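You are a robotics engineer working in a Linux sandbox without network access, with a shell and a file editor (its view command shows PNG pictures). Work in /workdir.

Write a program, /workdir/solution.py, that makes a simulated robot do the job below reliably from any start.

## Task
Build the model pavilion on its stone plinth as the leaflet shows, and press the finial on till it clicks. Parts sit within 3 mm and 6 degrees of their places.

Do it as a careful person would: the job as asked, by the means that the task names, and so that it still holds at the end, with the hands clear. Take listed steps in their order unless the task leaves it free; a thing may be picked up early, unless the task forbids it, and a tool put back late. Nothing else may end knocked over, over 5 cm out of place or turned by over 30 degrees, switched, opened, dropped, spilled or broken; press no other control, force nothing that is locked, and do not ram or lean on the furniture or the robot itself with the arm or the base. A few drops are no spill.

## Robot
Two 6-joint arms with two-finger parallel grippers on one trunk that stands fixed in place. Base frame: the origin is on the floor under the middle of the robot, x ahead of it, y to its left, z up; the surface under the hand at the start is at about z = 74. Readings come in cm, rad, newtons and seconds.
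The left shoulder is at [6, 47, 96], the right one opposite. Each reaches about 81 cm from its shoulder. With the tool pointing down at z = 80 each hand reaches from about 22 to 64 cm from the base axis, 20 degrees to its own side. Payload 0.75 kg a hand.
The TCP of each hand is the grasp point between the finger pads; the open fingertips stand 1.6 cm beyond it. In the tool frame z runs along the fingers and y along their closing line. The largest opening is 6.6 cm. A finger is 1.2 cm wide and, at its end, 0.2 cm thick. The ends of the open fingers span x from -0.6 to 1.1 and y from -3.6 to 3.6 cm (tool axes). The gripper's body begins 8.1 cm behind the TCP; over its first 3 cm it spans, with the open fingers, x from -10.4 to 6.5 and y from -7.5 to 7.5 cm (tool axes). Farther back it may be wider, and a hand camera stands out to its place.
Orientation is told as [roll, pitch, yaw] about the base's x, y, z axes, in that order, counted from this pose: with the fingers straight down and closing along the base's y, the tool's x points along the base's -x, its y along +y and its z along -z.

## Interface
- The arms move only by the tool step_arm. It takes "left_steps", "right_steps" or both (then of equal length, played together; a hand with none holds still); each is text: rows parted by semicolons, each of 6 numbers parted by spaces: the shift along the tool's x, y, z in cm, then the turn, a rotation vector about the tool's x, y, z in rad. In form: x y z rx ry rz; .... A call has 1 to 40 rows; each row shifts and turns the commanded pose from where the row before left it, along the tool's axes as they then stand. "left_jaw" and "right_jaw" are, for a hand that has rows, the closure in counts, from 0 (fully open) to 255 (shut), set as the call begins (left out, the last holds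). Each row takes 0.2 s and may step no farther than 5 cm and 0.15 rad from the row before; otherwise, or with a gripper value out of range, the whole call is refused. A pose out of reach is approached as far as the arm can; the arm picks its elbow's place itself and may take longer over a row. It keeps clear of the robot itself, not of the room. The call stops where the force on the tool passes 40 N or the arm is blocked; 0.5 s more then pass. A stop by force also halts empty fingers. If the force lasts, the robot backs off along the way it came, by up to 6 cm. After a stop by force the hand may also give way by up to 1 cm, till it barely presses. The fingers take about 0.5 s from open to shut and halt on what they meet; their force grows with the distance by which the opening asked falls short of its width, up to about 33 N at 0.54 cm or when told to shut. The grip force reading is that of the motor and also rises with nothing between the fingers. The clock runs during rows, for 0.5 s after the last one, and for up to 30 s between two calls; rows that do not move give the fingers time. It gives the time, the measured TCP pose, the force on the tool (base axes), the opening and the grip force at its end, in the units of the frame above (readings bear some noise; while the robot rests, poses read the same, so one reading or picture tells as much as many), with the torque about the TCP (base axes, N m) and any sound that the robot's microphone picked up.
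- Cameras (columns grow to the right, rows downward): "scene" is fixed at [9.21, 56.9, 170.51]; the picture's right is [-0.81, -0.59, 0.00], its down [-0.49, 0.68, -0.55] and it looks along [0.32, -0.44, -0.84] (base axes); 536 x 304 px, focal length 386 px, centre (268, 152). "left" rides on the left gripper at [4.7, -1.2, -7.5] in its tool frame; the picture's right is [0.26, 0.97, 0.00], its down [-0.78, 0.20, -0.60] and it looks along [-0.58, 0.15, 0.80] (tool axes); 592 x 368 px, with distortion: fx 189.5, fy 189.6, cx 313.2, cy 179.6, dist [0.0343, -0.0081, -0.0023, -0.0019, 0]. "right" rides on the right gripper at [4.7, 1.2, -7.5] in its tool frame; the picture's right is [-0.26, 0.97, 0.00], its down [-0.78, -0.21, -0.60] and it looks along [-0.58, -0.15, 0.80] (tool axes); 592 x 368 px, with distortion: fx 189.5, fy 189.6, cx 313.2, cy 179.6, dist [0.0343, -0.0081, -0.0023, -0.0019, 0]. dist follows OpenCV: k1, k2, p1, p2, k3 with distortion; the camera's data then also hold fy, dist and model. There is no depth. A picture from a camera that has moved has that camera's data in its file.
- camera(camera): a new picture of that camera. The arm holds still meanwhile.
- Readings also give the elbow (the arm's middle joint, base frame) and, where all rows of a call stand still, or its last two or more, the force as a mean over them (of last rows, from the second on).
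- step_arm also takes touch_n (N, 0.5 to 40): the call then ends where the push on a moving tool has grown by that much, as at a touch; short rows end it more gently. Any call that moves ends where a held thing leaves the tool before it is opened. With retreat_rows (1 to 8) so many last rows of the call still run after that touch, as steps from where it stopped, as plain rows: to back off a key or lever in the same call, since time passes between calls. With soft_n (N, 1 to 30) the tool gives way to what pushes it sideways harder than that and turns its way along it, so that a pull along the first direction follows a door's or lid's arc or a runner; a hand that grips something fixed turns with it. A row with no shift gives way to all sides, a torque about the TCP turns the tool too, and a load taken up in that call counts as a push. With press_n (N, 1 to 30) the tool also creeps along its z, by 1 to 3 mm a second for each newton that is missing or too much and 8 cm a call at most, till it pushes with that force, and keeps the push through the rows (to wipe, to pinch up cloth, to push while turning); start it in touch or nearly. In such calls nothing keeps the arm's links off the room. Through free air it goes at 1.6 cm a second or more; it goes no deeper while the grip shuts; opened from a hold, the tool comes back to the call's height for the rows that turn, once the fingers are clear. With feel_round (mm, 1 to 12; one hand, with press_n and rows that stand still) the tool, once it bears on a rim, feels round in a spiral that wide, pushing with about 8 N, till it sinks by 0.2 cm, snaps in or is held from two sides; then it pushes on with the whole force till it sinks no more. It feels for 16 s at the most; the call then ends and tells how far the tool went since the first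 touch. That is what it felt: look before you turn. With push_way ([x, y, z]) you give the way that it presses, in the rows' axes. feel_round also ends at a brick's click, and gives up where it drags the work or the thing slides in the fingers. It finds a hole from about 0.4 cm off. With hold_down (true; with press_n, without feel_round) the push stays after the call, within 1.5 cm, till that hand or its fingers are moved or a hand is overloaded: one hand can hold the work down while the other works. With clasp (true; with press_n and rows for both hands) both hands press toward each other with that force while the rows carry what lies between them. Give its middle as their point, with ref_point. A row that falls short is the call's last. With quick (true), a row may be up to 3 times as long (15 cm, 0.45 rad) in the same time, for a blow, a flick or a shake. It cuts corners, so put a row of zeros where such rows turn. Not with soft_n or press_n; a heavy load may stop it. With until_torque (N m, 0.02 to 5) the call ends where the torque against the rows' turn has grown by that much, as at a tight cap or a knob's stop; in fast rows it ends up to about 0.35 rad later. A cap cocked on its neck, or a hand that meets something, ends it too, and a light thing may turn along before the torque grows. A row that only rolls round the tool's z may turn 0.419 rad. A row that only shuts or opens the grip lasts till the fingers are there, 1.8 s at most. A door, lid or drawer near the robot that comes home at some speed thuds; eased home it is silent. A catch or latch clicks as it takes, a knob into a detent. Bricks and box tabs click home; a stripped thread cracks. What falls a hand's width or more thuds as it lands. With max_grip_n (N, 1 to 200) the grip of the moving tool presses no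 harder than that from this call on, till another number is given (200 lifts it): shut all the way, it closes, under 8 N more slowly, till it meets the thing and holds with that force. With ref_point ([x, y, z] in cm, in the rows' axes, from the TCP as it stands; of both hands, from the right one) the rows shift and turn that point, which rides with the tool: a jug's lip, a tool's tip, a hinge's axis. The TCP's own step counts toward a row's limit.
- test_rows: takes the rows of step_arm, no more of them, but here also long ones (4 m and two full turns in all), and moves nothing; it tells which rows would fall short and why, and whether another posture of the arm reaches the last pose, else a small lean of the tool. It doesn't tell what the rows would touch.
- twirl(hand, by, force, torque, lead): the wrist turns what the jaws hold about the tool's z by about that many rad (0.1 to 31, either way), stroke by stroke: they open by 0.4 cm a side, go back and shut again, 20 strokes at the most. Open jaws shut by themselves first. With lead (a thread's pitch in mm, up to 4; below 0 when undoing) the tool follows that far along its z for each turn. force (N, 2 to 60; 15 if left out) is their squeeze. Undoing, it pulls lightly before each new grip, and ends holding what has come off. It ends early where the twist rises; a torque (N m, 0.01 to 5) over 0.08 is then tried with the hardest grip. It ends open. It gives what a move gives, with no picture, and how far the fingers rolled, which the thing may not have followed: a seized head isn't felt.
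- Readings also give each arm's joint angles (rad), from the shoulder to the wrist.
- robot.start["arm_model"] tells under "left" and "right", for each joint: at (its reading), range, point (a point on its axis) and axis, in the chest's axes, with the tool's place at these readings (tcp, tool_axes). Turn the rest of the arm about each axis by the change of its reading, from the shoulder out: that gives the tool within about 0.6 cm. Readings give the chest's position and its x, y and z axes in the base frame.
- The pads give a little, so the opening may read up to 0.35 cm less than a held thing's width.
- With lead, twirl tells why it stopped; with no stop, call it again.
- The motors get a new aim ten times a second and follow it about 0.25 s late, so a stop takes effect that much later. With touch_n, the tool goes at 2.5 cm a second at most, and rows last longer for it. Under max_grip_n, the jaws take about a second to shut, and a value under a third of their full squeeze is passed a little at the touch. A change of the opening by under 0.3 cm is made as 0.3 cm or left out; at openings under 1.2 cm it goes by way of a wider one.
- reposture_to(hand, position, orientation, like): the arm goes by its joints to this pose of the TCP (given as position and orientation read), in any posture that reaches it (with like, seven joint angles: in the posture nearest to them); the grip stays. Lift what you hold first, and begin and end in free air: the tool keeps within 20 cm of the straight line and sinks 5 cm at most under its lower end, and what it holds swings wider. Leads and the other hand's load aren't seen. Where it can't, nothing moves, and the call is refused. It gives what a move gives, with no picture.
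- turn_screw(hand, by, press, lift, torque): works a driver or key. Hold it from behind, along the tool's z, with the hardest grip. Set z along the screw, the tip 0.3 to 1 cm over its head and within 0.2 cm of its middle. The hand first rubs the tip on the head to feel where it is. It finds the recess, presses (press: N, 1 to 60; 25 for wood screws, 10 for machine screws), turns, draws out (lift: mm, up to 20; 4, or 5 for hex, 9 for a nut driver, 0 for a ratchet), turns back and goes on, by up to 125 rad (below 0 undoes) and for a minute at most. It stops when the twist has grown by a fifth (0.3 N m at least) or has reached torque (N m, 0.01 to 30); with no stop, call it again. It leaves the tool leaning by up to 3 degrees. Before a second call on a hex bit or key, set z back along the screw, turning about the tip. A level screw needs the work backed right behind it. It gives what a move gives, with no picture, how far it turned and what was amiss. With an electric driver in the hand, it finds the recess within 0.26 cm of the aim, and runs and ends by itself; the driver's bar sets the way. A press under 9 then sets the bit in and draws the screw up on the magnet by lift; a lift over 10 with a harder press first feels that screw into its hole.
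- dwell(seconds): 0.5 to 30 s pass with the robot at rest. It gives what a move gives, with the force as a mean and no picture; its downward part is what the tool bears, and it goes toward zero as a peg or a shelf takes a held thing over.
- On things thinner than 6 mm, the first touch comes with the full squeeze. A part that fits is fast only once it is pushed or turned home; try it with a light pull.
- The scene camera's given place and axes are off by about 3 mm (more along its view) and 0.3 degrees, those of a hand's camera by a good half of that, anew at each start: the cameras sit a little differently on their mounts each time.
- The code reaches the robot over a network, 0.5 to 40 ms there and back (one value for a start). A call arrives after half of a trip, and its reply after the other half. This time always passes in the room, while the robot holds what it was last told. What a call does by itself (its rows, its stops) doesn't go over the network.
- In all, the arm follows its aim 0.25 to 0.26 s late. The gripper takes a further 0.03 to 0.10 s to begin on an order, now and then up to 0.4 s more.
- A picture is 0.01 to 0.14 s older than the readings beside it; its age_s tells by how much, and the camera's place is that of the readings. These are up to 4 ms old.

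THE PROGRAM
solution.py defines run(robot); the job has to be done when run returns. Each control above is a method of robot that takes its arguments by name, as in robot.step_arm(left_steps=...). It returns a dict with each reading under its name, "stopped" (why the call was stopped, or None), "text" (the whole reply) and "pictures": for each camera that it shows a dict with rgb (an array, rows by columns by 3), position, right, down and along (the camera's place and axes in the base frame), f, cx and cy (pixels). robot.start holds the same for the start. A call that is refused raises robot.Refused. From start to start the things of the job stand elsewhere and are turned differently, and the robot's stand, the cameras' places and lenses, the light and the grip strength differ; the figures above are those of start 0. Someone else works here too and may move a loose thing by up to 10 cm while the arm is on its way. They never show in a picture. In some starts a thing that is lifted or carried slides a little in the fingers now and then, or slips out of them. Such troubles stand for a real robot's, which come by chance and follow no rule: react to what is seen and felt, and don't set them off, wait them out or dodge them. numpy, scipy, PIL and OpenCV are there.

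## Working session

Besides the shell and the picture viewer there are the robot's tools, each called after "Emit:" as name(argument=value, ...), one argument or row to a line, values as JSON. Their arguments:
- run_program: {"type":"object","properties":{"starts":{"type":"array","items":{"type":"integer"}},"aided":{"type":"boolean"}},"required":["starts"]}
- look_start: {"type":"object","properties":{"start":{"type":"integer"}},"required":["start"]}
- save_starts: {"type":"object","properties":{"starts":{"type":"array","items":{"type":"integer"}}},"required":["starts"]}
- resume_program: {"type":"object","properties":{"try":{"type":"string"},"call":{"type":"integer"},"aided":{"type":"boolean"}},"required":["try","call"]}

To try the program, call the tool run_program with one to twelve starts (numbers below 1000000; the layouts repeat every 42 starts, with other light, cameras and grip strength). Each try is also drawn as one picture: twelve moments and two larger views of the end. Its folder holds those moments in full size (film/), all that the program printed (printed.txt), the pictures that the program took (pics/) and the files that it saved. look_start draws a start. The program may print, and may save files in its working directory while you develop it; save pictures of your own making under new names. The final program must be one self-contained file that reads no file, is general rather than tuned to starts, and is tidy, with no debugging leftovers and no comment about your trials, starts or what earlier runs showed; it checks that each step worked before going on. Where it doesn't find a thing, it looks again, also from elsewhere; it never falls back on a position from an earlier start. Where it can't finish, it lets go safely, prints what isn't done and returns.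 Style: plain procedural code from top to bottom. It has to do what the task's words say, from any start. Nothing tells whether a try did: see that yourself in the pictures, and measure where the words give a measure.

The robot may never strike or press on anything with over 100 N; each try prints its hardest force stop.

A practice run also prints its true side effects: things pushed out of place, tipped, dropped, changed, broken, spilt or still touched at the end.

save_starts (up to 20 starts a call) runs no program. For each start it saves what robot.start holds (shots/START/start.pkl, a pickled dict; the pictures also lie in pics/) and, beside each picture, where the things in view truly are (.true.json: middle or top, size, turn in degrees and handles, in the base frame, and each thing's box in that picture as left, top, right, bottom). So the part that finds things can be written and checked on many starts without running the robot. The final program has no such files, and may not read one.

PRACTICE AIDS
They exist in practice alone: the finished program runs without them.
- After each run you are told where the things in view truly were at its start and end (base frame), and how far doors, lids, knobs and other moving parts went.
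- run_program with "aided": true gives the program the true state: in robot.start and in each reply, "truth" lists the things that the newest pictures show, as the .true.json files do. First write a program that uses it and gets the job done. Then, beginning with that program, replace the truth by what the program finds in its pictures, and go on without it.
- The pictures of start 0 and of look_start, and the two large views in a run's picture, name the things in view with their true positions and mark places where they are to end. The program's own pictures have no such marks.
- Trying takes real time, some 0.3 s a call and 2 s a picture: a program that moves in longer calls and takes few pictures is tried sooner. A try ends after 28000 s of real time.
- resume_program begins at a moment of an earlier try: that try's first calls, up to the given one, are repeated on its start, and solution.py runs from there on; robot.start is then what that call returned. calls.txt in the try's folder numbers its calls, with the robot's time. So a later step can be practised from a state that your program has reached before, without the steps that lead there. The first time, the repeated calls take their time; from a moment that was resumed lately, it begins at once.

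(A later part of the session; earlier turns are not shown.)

```bash
cd /workdir && cat src/40_vision.py src/50_motion.py
```

```text
# ---------------------------------------------------------------- pictures

def project(view, points):
    """Pixel places of points, and whether they lie in the picture."""
    local = (points - view['pose'][:3, 3]) @ view['pose'][:3, :3]
    depth = np.maximum(local[..., 2], 0.2)
    x, y = local[..., 0] / depth, local[..., 1] / depth
    k1, k2, p1, p2 = view['distortion'][:4]
    spread = np.minimum(x * x + y * y, 4.0)
    gain = 1 + k1 * spread + k2 * spread ** 2
    near_x, near_y = np.clip(x, -2, 2), np.clip(y, -2, 2)
    bent = np.stack([x * gain + 2 * p1 * near_x * near_y + p2 * (spread + 2 * near_x ** 2),
                     y * gain + 2 * p2 * near_x * near_y + p1 * (spread + 2 * near_y ** 2)], -1)
    pixels = bent * view['focal'] + view['centre']
    return pixels, (local[..., 2] > 1) & ((pixels > 2) & (pixels < view['size'] - 3)).all(-1)


def sample(image, pixels):
    """The image, from 0 to 1, at a two-dimensional array of pixel places."""
    values = cv2.remap(image, pixels.astype(np.float32), None, cv2.INTER_LINEAR, borderMode=cv2.BORDER_REPLICATE)
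    return values / np.float32(np.iinfo(image.dtype).max)


def lens(picture):
    return {'focal': np.array([picture['f'], picture.get('fy', picture['f'])]),
            'centre': np.array([picture['cx'], picture['cy']]) - 0.5,
            'distortion': np.array(picture.get('dist', np.zeros(5))),
            'size': np.array(picture['rgb'].shape[1::-1])}


def silhouette(view, things):
    """The pixels that these things cover, and a little more."""
    mask = np.zeros(view['size'][::-1], np.uint8)
    for thing in things:
        for body in thing['shape']['solids']:
            points = carry(thing['pose'], body['points'])
            if ((points - view['pose'][:3, 3]) @ view['pose'][:3, 2]).max() > 1:
                cv2.fillConvexPoly(mask, cv2.convexHull(project(view, points)[0].round().astype(np.int32)), 255)
    return cv2.dilate(mask, np.ones((7, 7), np.uint8))


def colours_in(picture):
    """A picture in linear light, with a map for each colour of how much each pixel has it."""
    light = (picture['rgb'].astype(np.float32) / 255) ** 2.2
    red, green, blue = np.moveaxis(np.log(cv2.GaussianBlur(light, (0, 0), 0.6) + 0.002), -1, 0)
    warm, golden = red - green, green - blue
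    wood = (warm > 0.45) & (warm < 1.1) & (np.abs(golden - warm) < 0.3)
    level, cast = np.median([green[wood], (golden - warm)[wood]], 1) if wood.sum() > 2000 else (np.log(0.1), 0)
    bright = green - level
    maps = [ramp(warm - 0.5 * golden, 0.65, 1.15),
            ramp(-warm, 0.1, 0.6) * ramp(golden, -0.15, 0.1),
            ramp(golden - 0.5 * warm, 0.7, 1.15) * ramp(warm, -0.15, 0.05),
            ramp(-warm, -0.5, -0.3) * ramp(warm, -0.45, -0.25) * ramp(-golden, -1.0, -0.75) * ramp(bright, -0.3, 0.5),
            ramp(warm, 0.2, 0.35) * ramp(-warm, -1.2, -0.9) * ramp(warm - golden, -0.8, -0.5) * ramp(bright, 0.1, 0.7),
            ramp(golden - warm - cast, 0.15, 0.85) * ramp(warm, -0.15, 0.0)]
    return {'light': np.uint16(light * 65535), 'maps': np.uint8(np.array(maps) * 255)}


def in_sight(view, points):
    """Pixel places of points, and whether they lie in the picture and clear of the hand's own fingers."""
    pixels, shown = project(view, points)
    column, row = np.moveaxis(np.clip(pixels, 0, view['size'] - 1).astype(int), -1, 0)
    return pixels, shown & (view['blind'][row, column] == 0)


def first_hits(eye, points, things):
    """For rays from eye to points: how far along they first meet a thing (1 at the point), and its colour."""
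    reach, colour = np.full(len(points), np.inf), np.full(len(points), -1)
    ways = unit(points - eye)
    for thing in things:
        middle = middle_of(thing) - eye
        near = np.flatnonzero(middle @ middle - np.maximum(ways @ middle, 0) ** 2 < thing['shape']['radius'] ** 2)
        if len(near) == 0:
            continue
        start = (eye - thing['pose'][:3, 3]) @ thing['pose'][:3, :3]
        rays = (points[near] - eye) @ thing['pose'][:3, :3]
        for body in thing['shape']['solids']:
            slope = rays @ body['faces'][:, :3].T + 1e-12
            crossing = -(body['faces'][:, :3] @ start + body['faces'][:, 3]) / slope
            enter = np.where(slope < 0, crossing, 0).max(1)
            hit = (enter < np.where(slope > 0, crossing, np.inf).min(1)) & (enter < reach[near])
            reach[near[hit]] = enter[hit]
            colour[near[hit]] = COLOURS.index(body['colour'])
    return reach, colour


def outline(view, thing, scene):
    """The samples of a thing's edges that this view should show, with their outward normals in the picture."""
    edges, pose, eye = thing['shape']['edges'], thing['pose'], view['pose'][:3, 3]
    points = carry(pose, edges[:, :3])
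    along, face_a, face_b = (edges[:, k:k + 3] @ pose[:3, :3].T for k in (3, 6, 9))
    sort, colour = edges[:, 12].astype(int), edges[:, 13].astype(int)
    toward, distance = unit(eye - points), length(eye - points)
    front_a, front_b = (toward * face_a).sum(1), (toward * face_b).sum(1)
    border = (sort != RIM) & (front_a * front_b < 0)
    pixels, shown = in_sight(view, points)
    shown &= border | ((sort == RIM) & (front_a > 0.25)) | ((sort == CREASE) & (np.minimum(front_a, front_b) > 0.2))
    keep = np.flatnonzero(shown)
    scale = distance[keep] / view['focal'][0]
    outward = np.where((sort == RIM)[:, None], face_b, face_a + face_b)[keep]
    across = unit(np.cross(along[keep], toward[keep]))
    across *= np.where((across * outward).sum(1) < 0, -1, 1)[:, None]
    step = across * scale[:, None]
    reach, met = first_hits(eye, np.r_[points[keep] - 1.0 * step, points[keep] + 2.5 * step], scene + view['blockers'])
    gap = ((reach - 1).reshape(2, -1) * distance[keep])
    own, beyond = met.reshape(2, -1)
    slack = 0.5 + 8 * scale
    free = (gap.min(0) > -slack) & (own == colour[keep])
    run = unit(project(view, points[keep] + 0.01 * along[keep])[0] - pixels[keep])
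    normals = np.c_[run[:, 1], -run[:, 0]]
    normals *= np.sign(((project(view, points[keep] + step)[0] - pixels[keep]) * normals).sum(1))[:, None]
    found = {'points': points[keep], 'pixels': pixels[keep], 'normals': normals, 'colour': colour[keep],
             'rim': sort[keep] == RIM, 'border': border[keep] & (beyond != colour[keep]),
             'faint': border[keep] & (beyond == colour[keep]) & (gap[1] > 0.3),
             'rough': edges[keep, 14] / scale, 'index': keep}
    return {name: values[free] for name, values in found.items()}


def match_edges(view, edges, span):
    """Looks up to span pixels to both sides of each edge sample; gives the offsets and which are sound."""
    count = len(edges['pixels'])
    if count == 0 or span == 0:
        return np.zeros(count), edges['border'] | edges['rim'] | edges['faint']
    steps = np.arange(-span - 4, span + 4.01, 0.5)
    places = edges['pixels'][:, None] + edges['normals'][:, None] * steps[:, None]
    sideways = (edges['normals'][:, ::-1] * [0.8, -0.8])[:, None]
    light = sum(sample(view['light'], places + k * sideways) for k in (-1, 0, 1)) / 3
    member = np.stack([sample(colour_map, places) for colour_map in view['maps']])[edges['colour'], np.arange(count)]
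    shade = np.log(light.sum(2) + 0.01)
    member, shade = cv2.blur(member, (3, 1)), cv2.blur(shade, (3, 1))
    inner, outer = np.roll(member, 3, 1), np.roll(member, -3, 1)
    darker = np.roll(shade, 3, 1) - np.roll(shade, -3, 1)
    crease = 2 * np.minimum(np.abs(darker), 0.45) * np.minimum(inner, outer) * (edges['faint'][:, None] | (span <= 3))
    score = np.where(edges['border'][:, None], inner - outer,
                     np.where(edges['rim'][:, None], np.tanh(1.5 * darker) * (0.5 + inner / 2), crease))
    score = score * (np.abs(steps) <= span + 0.5) * (sample(view['blind'], places) < 0.5)
    best = (score - 0.2 * np.abs(steps) / span).argmax(1)
    rows = np.arange(count)
    contrast = light[rows, np.maximum(best - 4, 0)] - light[rows, np.minimum(best + 4, len(steps) - 1)]
    slope = ((np.roll(light, 1, 1) - np.roll(light, -1, 1)) * contrast[:, None]).sum(2)
    shiny = edges['border'] & (edges['colour'] == COLOURS.index('gold'))
    slope[shiny] = -np.gradient(member, axis=1)[shiny]
    slope = cv2.GaussianBlur(slope, (5, 1), 1.0)
    peak = np.where(np.abs(np.arange(len(steps)) - best[:, None]) <= 3, slope, -np.inf).argmax(1)
    peak = np.clip(peak, 1, len(steps) - 2)
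    before, top, after = slope[rows, peak - 1], slope[rows, peak], slope[rows, peak + 1]
    offsets = steps[peak] + 0.25 * np.clip((before - after) / np.minimum(before - 2 * top + after, -1e-12), -2, 2)
    return offsets, (score[rows, best] > 0.3) & (top >= np.maximum(before, after))


def leverage(view, edges, origin):
    """By how many pixels each edge sample moves outward with a step of its thing about origin, and of the view."""
    points = edges['points']
    pull = ((project(view, points + 0.001 * np.eye(3)[:, None])[0] - edges['pixels']) * edges['normals']).sum(2).T / 0.001
    return np.c_[pull, np.cross(points - origin, pull), -pull, np.cross(view['pose'][:3, 3] - points, pull)]


def evidence(edges, rows, weight):
    """The normal matrix of these rows, less what a common shift or swelling of the edges would explain."""
    common = np.c_[0.1 * edges['normals'], 0.3 * edges['border'], 0.3 * edges['rim']]
    shared = (common.T * weight) @ rows
    return (rows.T * weight) @ rows - shared.T @ np.linalg.solve((common.T * weight) @ common + np.eye(4), shared)


def fit(views, groups, scene, spans, view_slack):
    """Moves rigid groups of things, and the views, till the things' edges lie on those in the pictures.

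    A group is (things, slack): slack is a 6 x 6 matrix whose columns are the steps by which the group
    may be off, about the origin of its first thing. view_slack tells the same of each camera as six figures.
    Gives the information matrix of all steps, in units of their slack. A span of 0 only foretells it.
    """
    slacks = [slack for _, slack in groups] + [np.diag(row) for row in np.broadcast_to(view_slack, (len(views), 6))]
    total = np.zeros(6 * len(slacks))
    for span in spans:
        blocks = []
        for v, view in enumerate(views, len(groups)):
            for g, (things, slack) in enumerate(groups):
                for thing in things:
                    edges = outline(view, thing, scene)
                    offsets, sound = match_edges(view, edges, span)
                    if sound.any():
                        rows = leverage(view, edges, things[0]['pose'][:3, 3])
                        blocks.append((edges, np.c_[rows[:, :6] @ slack, rows[:, 6:] @ slacks[v], offsets],
                                       sound / ((0.15 + 0.15 * (span or 2)) ** 2 + edges['rough'] ** 2),
                                       np.r_[6 * g:6 * g + 6, 6 * v:6 * v + 6, -1]))
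        step = np.zeros(len(total))
        for softness in (6, 3, 2, 1.5, 1.5) if span else (1,):
            normal = np.zeros((len(total) + 1,) * 2)
            for edges, rows, weight, index in blocks:
                miss = rows @ np.r_[step, -1][index]
                normal[np.ix_(index, index)] += evidence(edges, rows, weight / (1 + weight * (miss / softness) ** 2) ** 2)
            step = np.linalg.solve(normal[:-1, :-1] + np.eye(len(total)), normal[:-1, -1] - total)
        total += step
        moves = [slack @ part for slack, part in zip(slacks, step.reshape(-1, 6))]
        for (things, _), move in zip(groups, moves):
            motion = nudged(things[0]['pose'], move) @ inverse(things[0]['pose'])
            for thing in things:
                thing['pose'] = motion @ thing['pose']
        for view, move in zip(views, moves[len(groups):]):
            view['pose'] = nudged(view['pose'], move)
    return normal[:-1, :-1]


def agreement(views, thing, scene, least=12):
    """The share of a thing's borders and rims that the views show where they should be, of least samples or more."""
    good = count = 0
    for view in views:
        edges = outline(view, thing, scene)
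        offsets, sound = match_edges(view, edges, 3)
        telling = edges['border'] + edges['rim'] + 0.3 * edges['faint']
        good += telling @ (sound & (np.abs(offsets) < 1 + edges['rough']))
        count += telling.sum()
    return good / max(count, least)


# ---------------------------------------------------------------- moving

LOWEST = np.array([-1.9, -1.5, 0.5, -2.85, 0.3, -2.9])
HIGHEST = np.array([1.9, 1.19, 2.9, 2.85, 2.1, 2.9])
EASY_MARGIN = np.array([0.3, 0.3, 0.7, 1.0, 0.4, 0.5])
DRAWN_IN = np.array([0.0, -0.35, 1.75, 0.0, 1.45, 0.0])
USUAL_LAG = np.array([0.005, 0.012, 0.009, 0.0025, 0.0025, 0.006])
STIFFNESS = np.array([43, 265, 227, 78, 37, 10.4]) * 100  # N cm / rad
SCATTER = np.array([0.001, 0.0017, 0.0025, 0.001, 0.0015, 0.001])


def strain(joints):
    """How near postures are to the joints' limits; infinite beyond them."""
    margin = np.minimum(joints - LOWEST, HIGHEST - joints)
    return np.where(margin.min(-1) < 0, np.inf, (ramp(-margin, -EASY_MARGIN, 0) ** 2).sum(-1))


def other_arm(world, arm):
    return world['arms'][OTHER[arm['hand']]]


def surroundings(world, arm):
    """All that an arm and what it holds may meet."""
    return [ROOM] + without(world['things'], arm['held']) + arm_things(other_arm(world, arm))


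def hand_room(tools, opening, things, far=5.0):
    centres, radii = hand_balls(opening)
    return np.minimum((gaps(carry(tools, centres), things, far + radii) - radii).min(-1), far)


def arm_room(arm, joints, things, far=5.0):
    """The least gap between things and an arm with its load, for a stack of postures."""
    tools = tool_pose(arm, joints)
    forearm = carry(elbow_pose(arm, joints), np.outer([10, 18, 25], Z))
    room = np.minimum(hand_room(tools, arm['width'], things, far), gaps(forearm, things, far + 4).min(-1) - 4)
    if arm['held']:
        room = np.minimum(room, gaps(carry(tools @ arm['grip'], arm['held']['shape']['probes']), things, far).min(-1))
    return room


def take_readings(world, reply):
    """Notes where the arms are, and whether they still hold their parts."""
    for hand, arm in world['arms'].items():
        pose = shift(reply[hand + '_position'] - SHOULDER[hand])
        pose[:3, :3] = Rotation.from_euler('xyz', reply[hand + '_orientation']).as_matrix() * [-1, 1, -1]
        arm.update(joints=backward(pose), width=reply[hand + '_width'], angles=reply[hand + '_joint angles'])
        if arm['held'] and arm['width'] < 0.15:
            lose(world, arm['held'])
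        if arm['held']:
            arm['held']['pose'] = tool_pose(arm) @ arm['grip']


def lose(world, part):
    """Notes that a part is not where it was thought to be."""
    world['things'] = without(world['things'], part)
    world['lost'] = without(world['lost'], part) + [part]
    for arm in world['arms'].values():
        if arm['held'] is part:
            arm['held'] = None


def play(world, arm, poses, still=0, opening=None):
    """Sends an arm's command through poses, told relative to its shoulder; tells whether all rows ran."""
    hand, poses = arm['hand'], list(poses) or [arm['command']]
    poses += poses[-1:] * still
    jaw = {} if opening is None else {hand + '_jaw': int(np.clip(255 * (1 - opening / WIDE_OPEN), 0, 255))}
    for first in range(0, len(poses), 40):
        rows, before = [], dict(arm)
        for pose in poses[first:first + 40]:
            step = difference(inverse(arm['command']) @ pose, np.eye(4))
            step /= max(1, length(step[:3]) / 4.9, length(step[3:]) / 0.148)
            row = np.r_[step[:3].round(2), step[3:].round(3)]
            arm['command'] = arm['command'] @ nudged(np.eye(4), row)
            rows.append(' '.join(f'{value:.3f}' for value in row))
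        reply = world['robot'].step_arm(**{hand + '_steps': '; '.join(rows)}, **jaw)
        take_readings(world, reply)
        world['clicked'] |= 'click' in reply['text']
        if reply['stopped'] or 'approached as far as' in reply['text']:
            arm['command'], arm['sag'] = forward(arm['joints']), usual_sag(arm['joints'])
            return False
        learn_friction(arm, before)
    return True


def learn_friction(arm, before):
    """Learns from a move how far the command must lead each joint: by sag, and by lag either way to move it."""
    step = difference(arm['command'], before['command'])
    upset = 4 * (length(step[3:]) > 0.004) + 0.5 * length(step[:3]) + 10 * length(step[3:])
    doubt = arm['doubt'] + SCATTER[:, None, None] ** 2 * np.diag([upset, 0.02 * upset])
    lead, moved = backward(arm['command']) - arm['joints'] - arm['sag'], arm['joints'] - before['joints']
    sure = np.delete(np.not_equal(arm['angles'], before['angles']), 2) & (np.abs(moved) > 0.7 * SCATTER)
    way = np.where(sure, np.sign(moved), np.sign(lead) * (np.abs(lead) > arm['lag']))
    rows = np.c_[np.abs(way), way]
    spread = np.einsum('jab,jb->ja', doubt, rows)
    gain = spread / ((spread * rows).sum(1) + SCATTER ** 2)[:, None]
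    surprise = lead + way * (SCATTER * ~sure - arm['lag'])
    arm.update(sag=arm['sag'] + gain[:, 0] * surprise, doubt=doubt - gain[:, :, None] * spread[:, None],
               lag=np.clip(arm['lag'] + gain[:, 1] * surprise, 0.5 * USUAL_LAG, 1.8 * USUAL_LAG))


def usual_sag(joints):
    """How far the command has to lead the joints to bear the arm's weight."""
    return np.array([0, -0.009 * (np.sin(joints[1] + ELBOW_OFFSET) + np.sin(joints[1] + joints[2])), -0.005, 0, 0, 0])


def anchor(world, arm):
    """Tells the robot the commanded pose outright, since rows only add to it."""
    pose = shift(SHOULDER[arm['hand']]) @ arm['command']
    orientation = Rotation.from_matrix(pose[:3, :3] * [-1, 1, -1]).as_euler('xyz')
    try:
        take_readings(world, world['robot'].reposture_to(hand=arm['hand'], position=pose[:3, 3].tolist(),
                                                         orientation=orientation.tolist(), like=arm['angles']))
    except world['robot'].Refused:
        pass


def path_through(postures, ease=True):
    """Postures along straight lines between these, spaced so that each makes one row."""
    fine = np.vstack([np.linspace(a, b, 30) for a, b in zip(postures, postures[1:])])
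    tools = forward(fine)
    turns = Rotation.from_matrix(tools[:, :3, :3])
    effort = np.max([length(np.diff(tools[:, :3, 3], axis=0)) / 4, (turns[1:] * turns[:-1].inv()).magnitude() / 0.135,
                     np.abs(np.diff(fine, axis=0)).max(1) / 0.16], 0)
    done = np.r_[0, np.cumsum(effort + 1e-9)]
    count = int(done[-1]) + 1 + 3 * ease
    paces = np.minimum(np.minimum(np.arange(count), np.arange(count)[::-1]) + 1, 3 if ease else 1)
    marks = done[-1] * np.cumsum(paces) / paces.sum()
    return np.stack([np.interp(marks, done, joint) for joint in fine.T], 1)


def retreats(arm, joints):
    """Postures ever farther out of the way: first higher up, then drawn in."""
    raised = joints_for(arm, shift(np.outer([4, 9, 15], Z)) @ tool_pose(arm, joints))
    drawn = joints + np.outer([0.12, 0.25, 0.4, 0.65, 1], (DRAWN_IN - joints) * [0, 1, 1, 0, 0, 0])
    easy = (strain(raised) < strain(joints) + 1) & (np.abs(raised - joints).max(1) < 1)
    return np.vstack([joints, np.where(easy[:, None], raised, drawn[:3]), drawn[3:]])


def route(arm, goal, things):
    """The best way to a posture, as far out of the way as needed, and by how much it lacks room."""
    ends = np.array([arm['joints'], goal])
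    end_room, end_places = arm_room(arm, ends, things, 3), tool_pose(arm, ends)[:, :3, 3]
    leaving, arriving, best = retreats(arm, ends[0]), retreats(arm, goal), (None, np.inf)
    for first, last in sorted(itertools.product(range(len(leaving)), repeat=2), key=length):
        postures = [ends[0], leaving[first], arriving[last], goal]
        path = path_through(postures)
        away = length(tool_pose(arm, path)[:, None, :3, 3] - end_places)
        wanted = np.minimum(3, (end_room - 0.3 + 0.15 * away).min(1))
        lack = (wanted - arm_room(arm, path, things, 3)).max()
        if lack < best[1]:
            best = postures, lack
        if lack <= 0:
            break
    return best


def travel(world, arm, goal, opening=None):
    """Moves an arm by its joints to a posture; the other arm makes way if it has to."""
    other = other_arm(world, arm)
    postures, lack = route(arm, goal, surroundings(world, arm))
    crowded = arm_room(arm, path_through(postures), arm_things(other)).min() < 2
    if (lack > 0 or crowded) and not other['held'] and not other['fixed']:
        arm['fixed'] = True
        park(world, other)
        arm['fixed'] = False
        postures, lack = route(arm, goal, surroundings(world, arm))
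    if lack > 2:
        return False
    anchor(world, arm)
    arm['drift'] = np.eye(4)
    lag = np.clip((goal - path_through(postures)[-3]) / 0.01, -1, 1) * arm['lag']
    commands = [backward(arm['command'])] + [joints + usual_sag(joints) + lag for joints in postures[1:]]
    arm['sag'] = usual_sag(goal)
    return play(world, arm, forward(path_through(commands)), 2, opening)


def glide(world, arm, goal, tolerance=0.5, opening=None):
    """Moves a tool along a straight line to a pose, and corrects it; tells whether it got there."""
    for _ in range(6):
        here = tool_pose(arm)
        step = difference(goal, here)
        count = int(max(length(step[:3]) / 0.6, length(step[3:]) / 0.05)) + 1
        path = joints_for(arm, np.array([nudged(here, step * (k + 1) / count) for k in range(count)]))
        lead = arm['sag'] + np.clip((path[-1] - arm['joints']) / 0.002, -1, 1) * arm['lag']
        if not play(world, arm, forward(path + lead), 1, opening):
            return False
        miss = length(difference(goal, tool_pose(arm)) * [1, 1, 1, 5, 5, 5])
        if miss < tolerance or length((forward(arm['joints'] + arm['sag']) - forward(arm['joints']))[:3, 3]) > 3.5:
            break
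    return miss < tolerance + 0.2


def joint_effects(arm):
    """For each joint: the step that the held part makes as it turns."""
    moved = tool_pose(arm, arm['joints'] + 1e-4 * np.eye(6)) @ arm['grip']
    return np.array([difference(pose, arm['held']['pose']) for pose in moved]) / 1e-4


def poise(world, arm, step, weights):
    """Moves a held part by a small step with the wrist alone, and leaves the other joints slack, ready to go down."""
    effects = joint_effects(arm)[3:] * weights
    turns = np.r_[0, 0, 0, np.linalg.solve(effects @ effects.T + 4 * np.eye(3), effects @ (step * weights))]
    ways = np.clip(turns / 0.003, -1, 1) + [0, 0.6, 0.2, 0, 0, 0]
    return play(world, arm, [forward(arm['joints'] + turns + arm['sag'] + ways * arm['lag'])])


def creep(world, arm, step, weights):
    """Moves a held part by a small step, as nearly as a mere shift of the command can.

    A turn of the command scatters far more than a shift. So the shift is chosen whose outcome,
    with each joint's friction and scatter, comes nearest to the step by these weights.
    """
    draws = world['random'].normal(size=(10, 1, 6)) * 1.3 * SCATTER
    best, effects = arm['command'], joint_effects(arm)
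    for reach in 0.5, 0.2, 0.07:
        commands = shift(world['random'].uniform(-reach, reach, (600, 3))) @ best
        leads = backward(commands) - arm['joints'] - arm['sag'] + np.r_[draws, -draws]
        misses = ((leads - np.clip(leads, -arm['lag'], arm['lag'])) @ effects - step) * weights
        best = commands[(length(misses.mean(0)) ** 2 + 0.2 * misses[..., :2].var(0).sum(1)).argmin()]
    return play(world, arm, [best])


def park(world, arm):
    if np.abs(arm['joints'] - DRAWN_IN).max() > 0.1:
        travel(world, arm, DRAWN_IN)


def view_from(world, arm, joints):
    """What is known of a hand camera's view before its picture is taken."""
    view = dict(arm['lens'], pose=tool_pose(arm, joints) @ camera_mount(arm['hand'], arm['errors']))
    return dict(view, hand=arm['hand'], joints=joints, blind=silhouette(view, arm_things(arm, joints)[:2]),
                blockers=arm_things(other_arm(world, arm)))


def look(world, arm):
    picture = world['robot'].camera(camera=arm['hand'])['pictures'][arm['hand']]
    return view_from(world, arm, arm['joints']) | colours_in(picture)


def vantages(world, arm, target, near, far, things):
    """Postures, clear of things, from which a hand's camera sees target at a distance between near and far."""
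    draw = world['random'].uniform([-2, 0, -2.2, -0.5, -0.6, near], [2, 1.6, 2.2, 0.5, -0.35, far], (1200, 6))
    heading, tilt, twist, across, down, distance = draw.T
    toward = target - SHOULDER[arm['hand']]
    tools = spin(Z, np.arctan2(toward[1], toward[0]) + heading) @ spin(Y, np.pi - tilt) @ spin(Z, twist)
    rays = unit(np.c_[across, down, np.ones(len(draw))]) * distance[:, None]
    tools[:, :3, 3] = target - carry(tools @ CAMERA_MOUNT[arm['hand']], rays[:, None])[:, 0]
    joints = joints_for(arm, tools[(tools @ CAMERA_MOUNT[arm['hand']])[:, 2, 3] - target[2] > 0.35 * distance])
    joints = joints[strain(joints) < 1.2]
    return joints[arm_room(arm, joints, things, 3) > 2.5]
```

```bash
cd /workdir && cat src/60_search.py src/70_grasps.py
```

```text
# ---------------------------------------------------------------- finding things

CELL = 0.5
WORKTOP = np.array([[14, -72, TABLE_Z + 0.25], [92, 68, TABLE_Z + 8]])
ERROR_SPREAD = np.repeat([0.03, 0.03, 0.17, 0.003, 0.5, 0.01], 3)
VIEW_SLACK = np.repeat([0.08, 0.003], 3)
ON_TABLE = np.diag([1, 1, 0, 0, 0, 0.15])
YAWS = spin(Z, np.radians(np.arange(0, 360, 7.5)))


def colour_volume(views, bounds, known=()):
    """For a grid of points: how much of each colour the views show there, beside the known things."""
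    axes = [np.arange(low, high, CELL) for low, high in bounds.T]
    total = np.zeros((len(views[0]['maps']), *map(len, axes)), np.float32)
    weights = np.full_like(total[0], 0.1)
    for view in views:
        view = dict(view, blind=view['blind'] | silhouette(view, known))
        for level, z in enumerate(axes[2]):
            sheet = np.stack(np.meshgrid(*axes[:2], z, indexing='ij'), -1)[:, :, 0]
            pixels, shown = in_sight(view, sheet)
            weight = shown * 1500 / ((sheet - view['pose'][:3, 3]) ** 2 + 100).sum(-1)
            total[..., level] += np.stack([sample(colour_map, pixels) for colour_map in view['maps']]) * weight
            weights[..., level] += weight
    return {'values': total / weights, 'low': bounds[0]}


def stands_clear(kind, pose, known):
    room = gaps(carry(pose, np.vstack([SHAPES[kind]['middle'], SHAPES[kind]['probes']])), known)
    return room[0] > 0.6 and (room < 0).mean() < 0.1


def colour_marks(kind, rest):
    """A kind's main colour, and the points that should and should not have it when it lies in this pose."""
    solids = [body for body in SHAPES[kind]['solids'] if body['colour'] != 'tan']
    corners = carry(rest, SHAPES[kind]['points'])
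    cloud = np.random.default_rng(0).uniform(corners.min(0), np.minimum(corners.max(0), TABLE_Z + 7), (2000, 3))
    depth = np.min([body_gaps(body, carry(inverse(rest), cloud)) for body in solids], 0)
    within = cloud[depth < -0.1][:80]
    if kind == 'leaflet':
        beside = np.array([[x, 2 if abs(x) > 22 else -3, 0.3] for x in np.arange(-27, 28, 1.5)])
        return COLOURS.index('stone'), within, carry(rest, beside)
    footprint = ConvexHull((corners[:, None, :2] + circle(1.1, 8)).reshape(-1, 2))
    border = footprint.points[np.r_[footprint.vertices, footprint.vertices[0]]]
    way = np.r_[0, np.cumsum(length(np.diff(border, axis=0)))]
    beside = np.stack([np.interp(np.linspace(0, way[-1], 36), way, axis) for axis in border.T], 1)
    return COLOURS.index(solids[-1]['colour']), within, at_height(beside, within[:, 2].mean())


def proposals(volume, kind, turns, known, count):
    """The poses on the table, clear of known things, in which a kind best matches the colours."""
    trials = []
    for rest in rests(kind, turns):
        colour, within, beside = colour_marks(kind, rest)
        values = volume['values'][colour]
        strides = np.array(values.strides) // values.itemsize
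        side = int(SHAPES[kind]['radius']) + 1
        seeds = np.argwhere(cv2.blur(values[:, :, :8].max(2), (side, side)) > 0.08)
        seeds = seeds[(seeds % (3 if kind == 'leaflet' else 1) == 0).all(1)]
        weights = np.repeat([1 / len(within), -0.8 / len(beside)], [len(within), len(beside)]).astype(np.float32)
        for yaw in YAWS[YAWS[:, 0, 1] > 0.7] if kind == 'leaflet' else YAWS:
            offsets = ((carry(yaw, np.r_[within, beside]) - volume['low'] * Z) / CELL).round().astype(int) @ strides
            trials.append((values.take((seeds @ strides[:2])[:, None] + offsets, mode='clip') @ weights, yaw @ rest))
    scores = np.array([trial[0] for trial in trials])
    turn, score = scores.argmax(0), scores.max(0)
    found = []
    while len(found) < count and score.max(initial=0) > 0.1:
        best = score.argmax()
        pose = shift(np.r_[volume['low'][:2] + seeds[best] * CELL, 0]) @ trials[turn[best]][1]
        if stands_clear(kind, pose, known):
            found.append(pose)
        score[length(seeds - seeds[best]) * CELL < 2] = 0
    return found


def nearest_views(views, thing, count=4):
    def worth(view):
        shown = in_sight(view, carry(thing['pose'], thing['shape']['probes']))[1].mean()
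        return shown / length(middle_of(thing) - view['pose'][:3, 3])
    return [dict(view) for view in sorted(views, key=worth, reverse=True)[:count]]


def look_alikes(kind):
    """Turns after which a kind looks nearly the same."""
    return {'plinth': spin(Z, QUARTER * np.arange(4)),
            'finial': shift(1.1 * Z) @ spin(Y, np.arange(6) * np.pi / 3) @ shift(-1.1 * Z)}.get(kind, [UPRIGHT])


def notch_green(views, pose, known):
    """How much green the views show where they should look through the notches of a beam in this pose."""
    points = carry(pose, np.array([[end + x, y, 1.3] for end in (-BAY, BAY) for x in (-0.4, 0, 0.4) for y in (-0.7, 0.7)]))
    total, weights = 0.5e-6, 1e-6
    for view in views:
        eye = view['pose'][:3, 3]
        pixels, shown = in_sight(view, points)
        shown &= first_hits(eye, points, known + view['blockers'])[0] > 1
        shown &= np.isinf(first_hits(eye, points - 0.2 * pose[:3, 2], [make_thing('beam', pose)])[0])
        weight = shown * (((points - eye) @ pose[:3, 1]) / length(points - eye) ** 2) ** 2
        total += sample(view['maps'][COLOURS.index('green')], pixels[None])[0] @ weight
        weights += weight.sum()
    return total / weights


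def best_match(views, kind, poses, known, slack=ON_TABLE):
    """Fits a kind from each of these poses; gives the thing that agrees best with the views, and how well."""
    best = None, 0.0
    for pose in poses:
        for turn in look_alikes(kind):
            thing = make_thing(kind, pose @ turn)
            near = nearest_views(views, thing)
            fit(near, [([thing], slack)], known + [thing], (7, 5, 3, 2), VIEW_SLACK)
            if kind == 'beam':
                thing['pose'] = min(thing['pose'] @ BEAM_ROLLS,
                                    key=lambda each: notch_green(views, each, known) - 0.25 * (each[2, 2] + 0.18) ** 2)
                thing['pose'] = shift((TABLE_Z - carry(thing['pose'], SHAPES[kind]['points'])[:, 2].min()) * Z) @ thing['pose']
                fit(near, [([thing], slack)], known + [thing], (3, 2), VIEW_SLACK)
            share = agreement(near, thing, known + [thing])
            if share > best[1] and stands_clear(kind, thing['pose'], known):
                best = thing, share
        if best[1] > 0.6:
            break
    return best


def calibrate(world, views, things, slack, view_slack):
    """Fits the errors of both arms, so that their readings tell where the views were truly taken."""
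    information = fit(views, [([thing], slack) for thing in things], world['things'], (4, 3, 2), view_slack)
    count = 6 * len(things)
    scale = np.tile(view_slack, len(views))
    prior = np.r_[np.ones(count), np.full(len(scale), 1e-3)]
    doubt = inverse(information + np.diag(prior))
    view_doubt = 4 * doubt[count:, count:] * np.outer(scale, scale) + np.diag(np.tile(VIEW_SLACK / 4, len(views)) ** 2)
    weight = np.linalg.cholesky(inverse(view_doubt)).T

    def view_steps(scaled):
        errors = dict(zip(HANDS, scaled.reshape(2, -1) * ERROR_SPREAD))
        return np.concatenate([difference(camera_pose(view['hand'], errors[view['hand']], view['joints']), view['pose'])
                               for view in views])

    start = np.concatenate([world['arms'][hand]['errors'] / ERROR_SPREAD for hand in HANDS])
    best = least_squares(lambda scaled: np.r_[scaled, weight @ view_steps(scaled)], start, method='lm', ftol=1e-4).x
    for hand, scaled in zip(HANDS, best.reshape(2, -1)):
        world['arms'][hand]['errors'] = scaled * ERROR_SPREAD
    steps = view_steps(best)
    for view, step in zip(views, steps.reshape(-1, 6)):
        view['pose'] = nudged(view['pose'], step)
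    following = doubt[:count, count:] @ np.linalg.solve(doubt[count:, count:], steps / scale)
    for thing, step in zip(things, following.reshape(-1, 6)):
        thing['pose'] = nudged(thing['pose'], slack @ step)


def plinth_in(view, guess):
    """The plinth as one view shows it, whatever is amiss with the view's pose, and how well it agrees."""
    best = None, 0.0
    if in_sight(view, carry(guess, SHAPES['plinth']['probes']))[1].mean() < 0.5:
        return best
    for pose in proposals(colour_volume([view], around(guess[:3, 3], 22, 2.6)), 'plinth', [UPRIGHT], [], 3) + [guess]:
        plinth = make_thing('plinth', max(pose @ look_alikes('plinth'), key=lambda each: each[:3, 0] @ guess[:3, 0]))
        fit([view], [([plinth], np.diag([2, 2, 2, 0.06, 0.06, 0.15]))], [plinth], (16, 12, 9, 6, 4, 3, 2), np.zeros(6))
        share = agreement([view], plinth, [plinth], least=200)
        if share > best[1]:
            best = plinth, share
        if share > 0.8:
            break
    return best


def around(place, reach, height):
    """The bounds of the space over the table near a place."""
    return np.c_[np.clip([place[:2] - reach, place[:2] + reach], *WORKTOP[:, :2]), WORKTOP[0, 2] + [0, height]]


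def overview(world, offset):
    """Views from high up over the whole table."""
    views = []
    for hand, arm in world['arms'].items():
        for heading, reach, tilt, twist in ((-0.1, 38, 0, -1.4), (0.4, 43, 0, -0.9), (0.8, 48, 0.05, -0.8),
                                            (0.55, 50, 0.1, 0.4), (0.75, 36, -0.1, 0.8)):
            joints = backward(spin(Z, -SIDE[hand] * (heading + offset)) @ shift([reach, 0, 9])
                              @ spin(Y, np.pi - tilt) @ spin(Z, -SIDE[hand] * twist))
            if travel(world, arm, joints, WIDE_OPEN):
                views.append(look(world, arm))
    return views


def views_around(world, arm, target, count, near, far):
    """Views of a place from postures that differ as much as may be."""
    postures = vantages(world, arm, target, near, far, [ROOM] + world['things'])
    chosen = [arm['joints']]
    for _ in range(min(count, len(postures))):
        apart = length((postures[:, None] - chosen) * [4, 2, 1.5, 1, 1, 0.6]).min(1)
        chosen.append(postures[apart.argmax()])
    return [look(world, arm) for joints in sorted(chosen[1:], key=lambda joints: joints[5])
            if travel(world, arm, joints, WIDE_OPEN)]


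def calibrate_on_plinth(world, views):
    """Finds the plinth and calibrates both arms on views of it, which are added to views."""
    volume = colour_volume(views, WORKTOP)
    world['things'] = [make_thing('unseen', np.eye(4))]
    world['things'] += [make_thing('leaflet', pose) for pose in proposals(volume, 'leaflet', [UPRIGHT], [], 1)]
    for pose in proposals(volume, 'plinth', [UPRIGHT], [], 4):
        plinth, share = max((plinth_in(view, guess) for view in nearest_views(views, make_thing('plinth', pose), 2)
                             for guess in pose @ look_alikes('plinth')), key=lambda sighting: sighting[1])
        if share > 0.7:
            break
    else:
        return None
    plinth['pose'] = shift([*plinth['pose'][:2, 3], TABLE_Z]) @ spin(Z, yaw_of(plinth['pose']))
    for hand in HANDS[::-1]:
        park(world, world['arms'][OTHER[hand]])
        views += views_around(world, world['arms'][hand], middle_of(plinth), 5, 22, 34)
    sound = []
    for view in views:
        seen, share = plinth_in(view, plinth['pose'])
        if share > 0.72:
            view['pose'] = plinth['pose'] @ inverse(seen['pose']) @ view['pose']
            sound.append(view)
    if min(sum(view['hand'] == hand for view in sound) for hand in HANDS) < 4:
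        return None
    world['things'] = [plinth]
    for _ in range(2):
        calibrate(world, sound, [plinth], 2 * ON_TABLE, 10 * VIEW_SLACK)
    for view in views:
        view['pose'] = camera_pose(view['hand'], world['arms'][view['hand']]['errors'], view['joints'])
    return plinth if min(agreement([view], plinth, [plinth]) for view in sound) > 0.5 else None


def survey(world, offset):
    """Calibrates the arms and finds the things on the table; tells whether the calibration is sound."""
    views = overview(world, offset)
    plinth = world['plinth'] = calibrate_on_plinth(world, views)
    if plinth is None:
        return False
    volume = colour_volume(views, WORKTOP)
    things = world['things']
    for kind in ('leaflet', 'rackful', 'large roof', 'small roof', 'lantern', 'table', *['beam'] * 4, 'finial'):
        if kind == 'finial':
            volume = colour_volume(views, WORKTOP, things)
        poses = proposals(volume, kind, RESTING[kind][:2 if kind == 'finial' else 1], things, 4)
        thing, share = best_match(views, kind, poses, things)
        if share < 0.3 and kind != 'leaflet':
            continue
        if kind == 'rackful':
            things += [make_thing(name, thing['pose'] @ place) for name, place in [('rack', UPRIGHT)] + IN_RACK]
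        elif thing:
            things.append(thing)
    calibrate(world, views, [thing for thing in things if thing['kind'] not in ('leaflet', 'rack')],
              0.3 * ON_TABLE, 3 * VIEW_SLACK)
    world['front'] = min(carry(thing['pose'], thing['shape']['points'])[:, 0].min() for thing in things)
    return True


# ---------------------------------------------------------------- choosing grasps

PAD = np.array([0.33, 0, 0.9])
BACKED_OFF = shift(-6 * Z)
PINCHES = {  # the width between the fingers, how many turns about z leave the part as it was, and where to pinch
    'table': (3.8, 24, shift([3.45 * Z])),
    'railing': (0.6, 2, np.r_[shift([[x, 0, 3.6] for x in (-3.3, 0, 3.3)]),
                              [shift([x, -0.55 * side, 2.1]) @ spin(X, side * QUARTER)
                               for x in (-2.5, 2.5) for side in (1, -1)]]),
    'column': (1.6, 24, shift(np.outer([2, 5.5, 7.5, 9.3], Z))),
    'beam': (1.6, 2, np.array([roll @ shift([x, 0, 1]) for roll in BEAM_ROLLS for x in (-7, -3.7, 0, 3.7, 7)])),
    'large roof': (5.1, 4, shift([4.95 * Z])),
    'lantern': (4.2, 4, shift([3 * Z])),
    'small roof': (2.35, 4, spin(Z, np.radians(np.arange(0, 90, 15))) @ shift(4.15 * Z)),
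    'finial': (2.3, 24, shift([0.85 * Z])),
}
HANDOVER_COST, STOP_COST = 1.5, 2.0


def symmetries(kind):
    count = PINCHES[kind][1]
    return spin(Z, np.arange(count) * 2 * np.pi / count)


def width_in(kind, grasps):
    """How wide a part is between the fingers in these grasps."""
    return np.where(np.abs(grasps[..., 2, 1]) > 0.7, SHAPES[kind]['points'][:, 2].max(), PINCHES[kind][0])


def opening_for(kind, grasps):
    return np.minimum(width_in(kind, grasps) + 1.6, WIDE_OPEN)


@functools.cache
def grasps_of(kind):
    """Tool poses, in a part's frame, in which only the finger pads meet the part."""
    most = 150 if kind in ('table', 'lantern') else 105
    tilts = spin(Y, np.pi - np.radians(np.arange(-most, most + 1, 15 if kind in ('beam', 'column') else 7.5)))
    grasps = (PINCHES[kind][2][:, None] @ tilts @ shift(-PAD)).reshape(-1, 4, 4)
    return grasps[hand_room(grasps, width_in(kind, grasps) + 0.3, [make_thing(kind, UPRIGHT)]) > 0.1]


def hold_costs(arm, kind, poses, grasps, things):
    """How awkward it is to take or leave a part in these poses with these grasps; infinite where an arm cannot."""
    tools = poses @ grasps
    costs = strain(joints_for(arm, tools))
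    room = np.where(np.isfinite(costs), 1.0, 0.0)
    openings = np.broadcast_to(opening_for(kind, grasps), room.shape)
    for stage in tools, tools @ BACKED_OFF, tools @ shift(-3 * Z), shift(3 * Z) @ tools:
        able = room > 0
        joints, empty = joints_for(arm, stage[able]), dict(arm, width=openings[able], held=None)
        room[able] = np.minimum(room[able], arm_room(empty, joints, things, 1) * np.isfinite(strain(joints)))
    return np.where(room > 0, costs + 0.4 * (1 - room) + 0.3 * np.maximum(tools[..., 2, 0], 0), np.inf)


def wobble(grasps):
    """How readily a part turns in these grasps when it is pushed from below."""
    pads = carry(grasps, PAD[None])[..., 0, :]
    return (length(pads[..., :2]) / 3.2) ** 2 + 0.05 * pads[..., 2]


def place_costs(arm, kind, goal, grasps, things):
    """The cost of putting a part at its goal, for each of its symmetries and each grasp."""
    return 3 * hold_costs(arm, kind, goal @ symmetries(kind)[:, None], grasps, things) + wobble(grasps)


def meeting_costs(kind, grasp):
    """For each symmetry and grasp of a part: how near a second hand comes to the one that holds it."""
    own, radii = hand_balls(opening_for(kind, grasp))
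    theirs = carry(symmetries(kind)[:, None] @ grasps_of(kind), hand_balls(opening_for(kind, grasps_of(kind)))[0])
    room = np.array([(cdist(each.reshape(-1, 3), carry(grasp, own)) - radii).min(1) for each in theirs])
    room = (room.reshape(theirs.shape[:-1]) - radii).min(-1)
    return np.where(room > 0.6, HANDOVER_COST + 0.5 * ramp(-room, -2.5, -0.6), np.inf)


@functools.cache
def handover_costs(kind):
    return np.array([meeting_costs(kind, grasp).min(0) for grasp in grasps_of(kind)])


def stops_for(world, kind, goal, things):
    """Poses on free parts of the table in which a part can be put down to be gripped anew."""
    spots = np.array([[x, y, TABLE_Z + 1] for x in range(22, 62, 2) for y in range(-50, 51, 2)], float)
    reach = length(SHAPES[kind]['points'][:, :2]).max()
    room = np.minimum(gaps(spots, without(things, ROOM), 25), gaps(spots + 8 * Z, [ROOM], 25) + reach / 2) - reach
    room = np.minimum(room, spots[:, 0] - world['front'] - reach / 2 - 3)
    cramped = 100 * (room < 1) + 3 * np.maximum(5 - room, 0)
    chosen = [spots[(length(spots[:, :2] - wish) + cramped).argmin()] for wish in ([33, 0], [46, 28], [46, -28])]
    count = PINCHES[kind][1]
    turns = spin(Z, np.arange(0, 2 * np.pi / count - 0.01, np.pi / 6)) @ rests(kind, [shift(-goal[:3, 3]) @ goal])[0]
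    return (shift(np.array(chosen) * [1, 1, 0])[:, None] @ turns).reshape(-1, 4, 4)


def plan_for(world, parts, goal):
    """The cheapest way to get one of these parts to its goal.

    'onward' tells for each hand and grasp what the rest of the way costs, and 'stops' with 'stop costs'
    the same for poses on the table. Handovers and stops are only weighed where they may pay.
    """
    kind, arms = parts[0]['kind'], world['arms']
    grasps = grasps_of(kind)
    variants = symmetries(kind)[:, None] @ grasps
    things = [ROOM] + without(world['things'], *parts[:len(parts) == 1])
    onward = {hand: place_costs(arms[hand], kind, goal, grasps, things).min(0) for hand in HANDS}
    picks = [(part, hand, hold_costs(arms[hand], kind, part['pose'], variants, [ROOM] + without(world['things'], part)))
             for part in parts for hand in HANDS]
    plan = {'onward': onward, 'stops': np.zeros((0, 4, 4)), 'stop costs': np.zeros(0)}
    for bound in HANDOVER_COST + min(costs.min() for costs in onward.values()) + 0.3, 2 * STOP_COST, np.inf:
        part, hand, costs = min(((part, hand, costs + onward[hand]) for part, hand, costs in picks),
                                key=lambda pick: pick[2].min())
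        plan.update(part=part, arm=arms[hand], grasp=variants.reshape(-1, 4, 4)[costs.argmin()], cost=costs.min())
        if plan['cost'] <= bound:
            return plan
        if bound == 2 * STOP_COST and kind not in ('railing', 'column'):
            plan['stops'] = stops_for(world, kind, goal, things)
            holds = {hand: hold_costs(arms[hand], kind, plan['stops'][:, None, None], variants, things).min(1)
                     for hand in HANDS}
            for _ in range(2):
                plan['stop costs'] = STOP_COST + np.min([holds[hand] + onward[hand] for hand in HANDS], (0, 2))
                for hand in HANDS:
                    onward[hand] = np.minimum(onward[hand], (holds[hand] + plan['stop costs'][:, None]).min(0))
        for hand in HANDS * 2 if kind in ('railing', 'column', 'beam') else ():
            onward[hand] = np.minimum(onward[hand], (handover_costs(kind) + onward[OTHER[hand]]).min(1))


def slanting_pick(world, parts):
    """A grasp at an angle, in which the closing fingers turn a part that no hand reaches squarely."""
    best = {'cost': np.inf}
    for part, arm, slant in itertools.product(parts, world['arms'].values(), (-1, -0.75, -0.5, -0.25, 0.25, 0.5, 0.75, 1)):
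        kind, things = part['kind'], without(world['things'], part)
        grasps = (symmetries(kind)[:, None] @ grasps_of(kind)).reshape(-1, 4, 4)
        grasps = grasps[np.abs((part['pose'] @ grasps)[:, 2, 1]) < 0.15]
        pads = carry(part['pose'] @ grasps, PAD[None])[:, 0]
        poses = shift(pads) @ spin(Z, slant) @ shift(-pads) @ part['pose']
        costs = (2 * hold_costs(arm, kind, poses, grasps, [ROOM] + things) + 2 * slant ** 2 + 0.2 * wobble(grasps)
                 + 10 * (gaps(carry(poses, part['shape']['probes']), things, 1) < 0.5).mean(1))
        if costs.min(initial=np.inf) < best['cost']:
            k = costs.argmin()
            best = {'cost': costs[k], 'part': part, 'arm': arm, 'grasp': inverse(part['pose']) @ poses[k] @ grasps[k],
                    'squared': grasps[k]}
    return best
```

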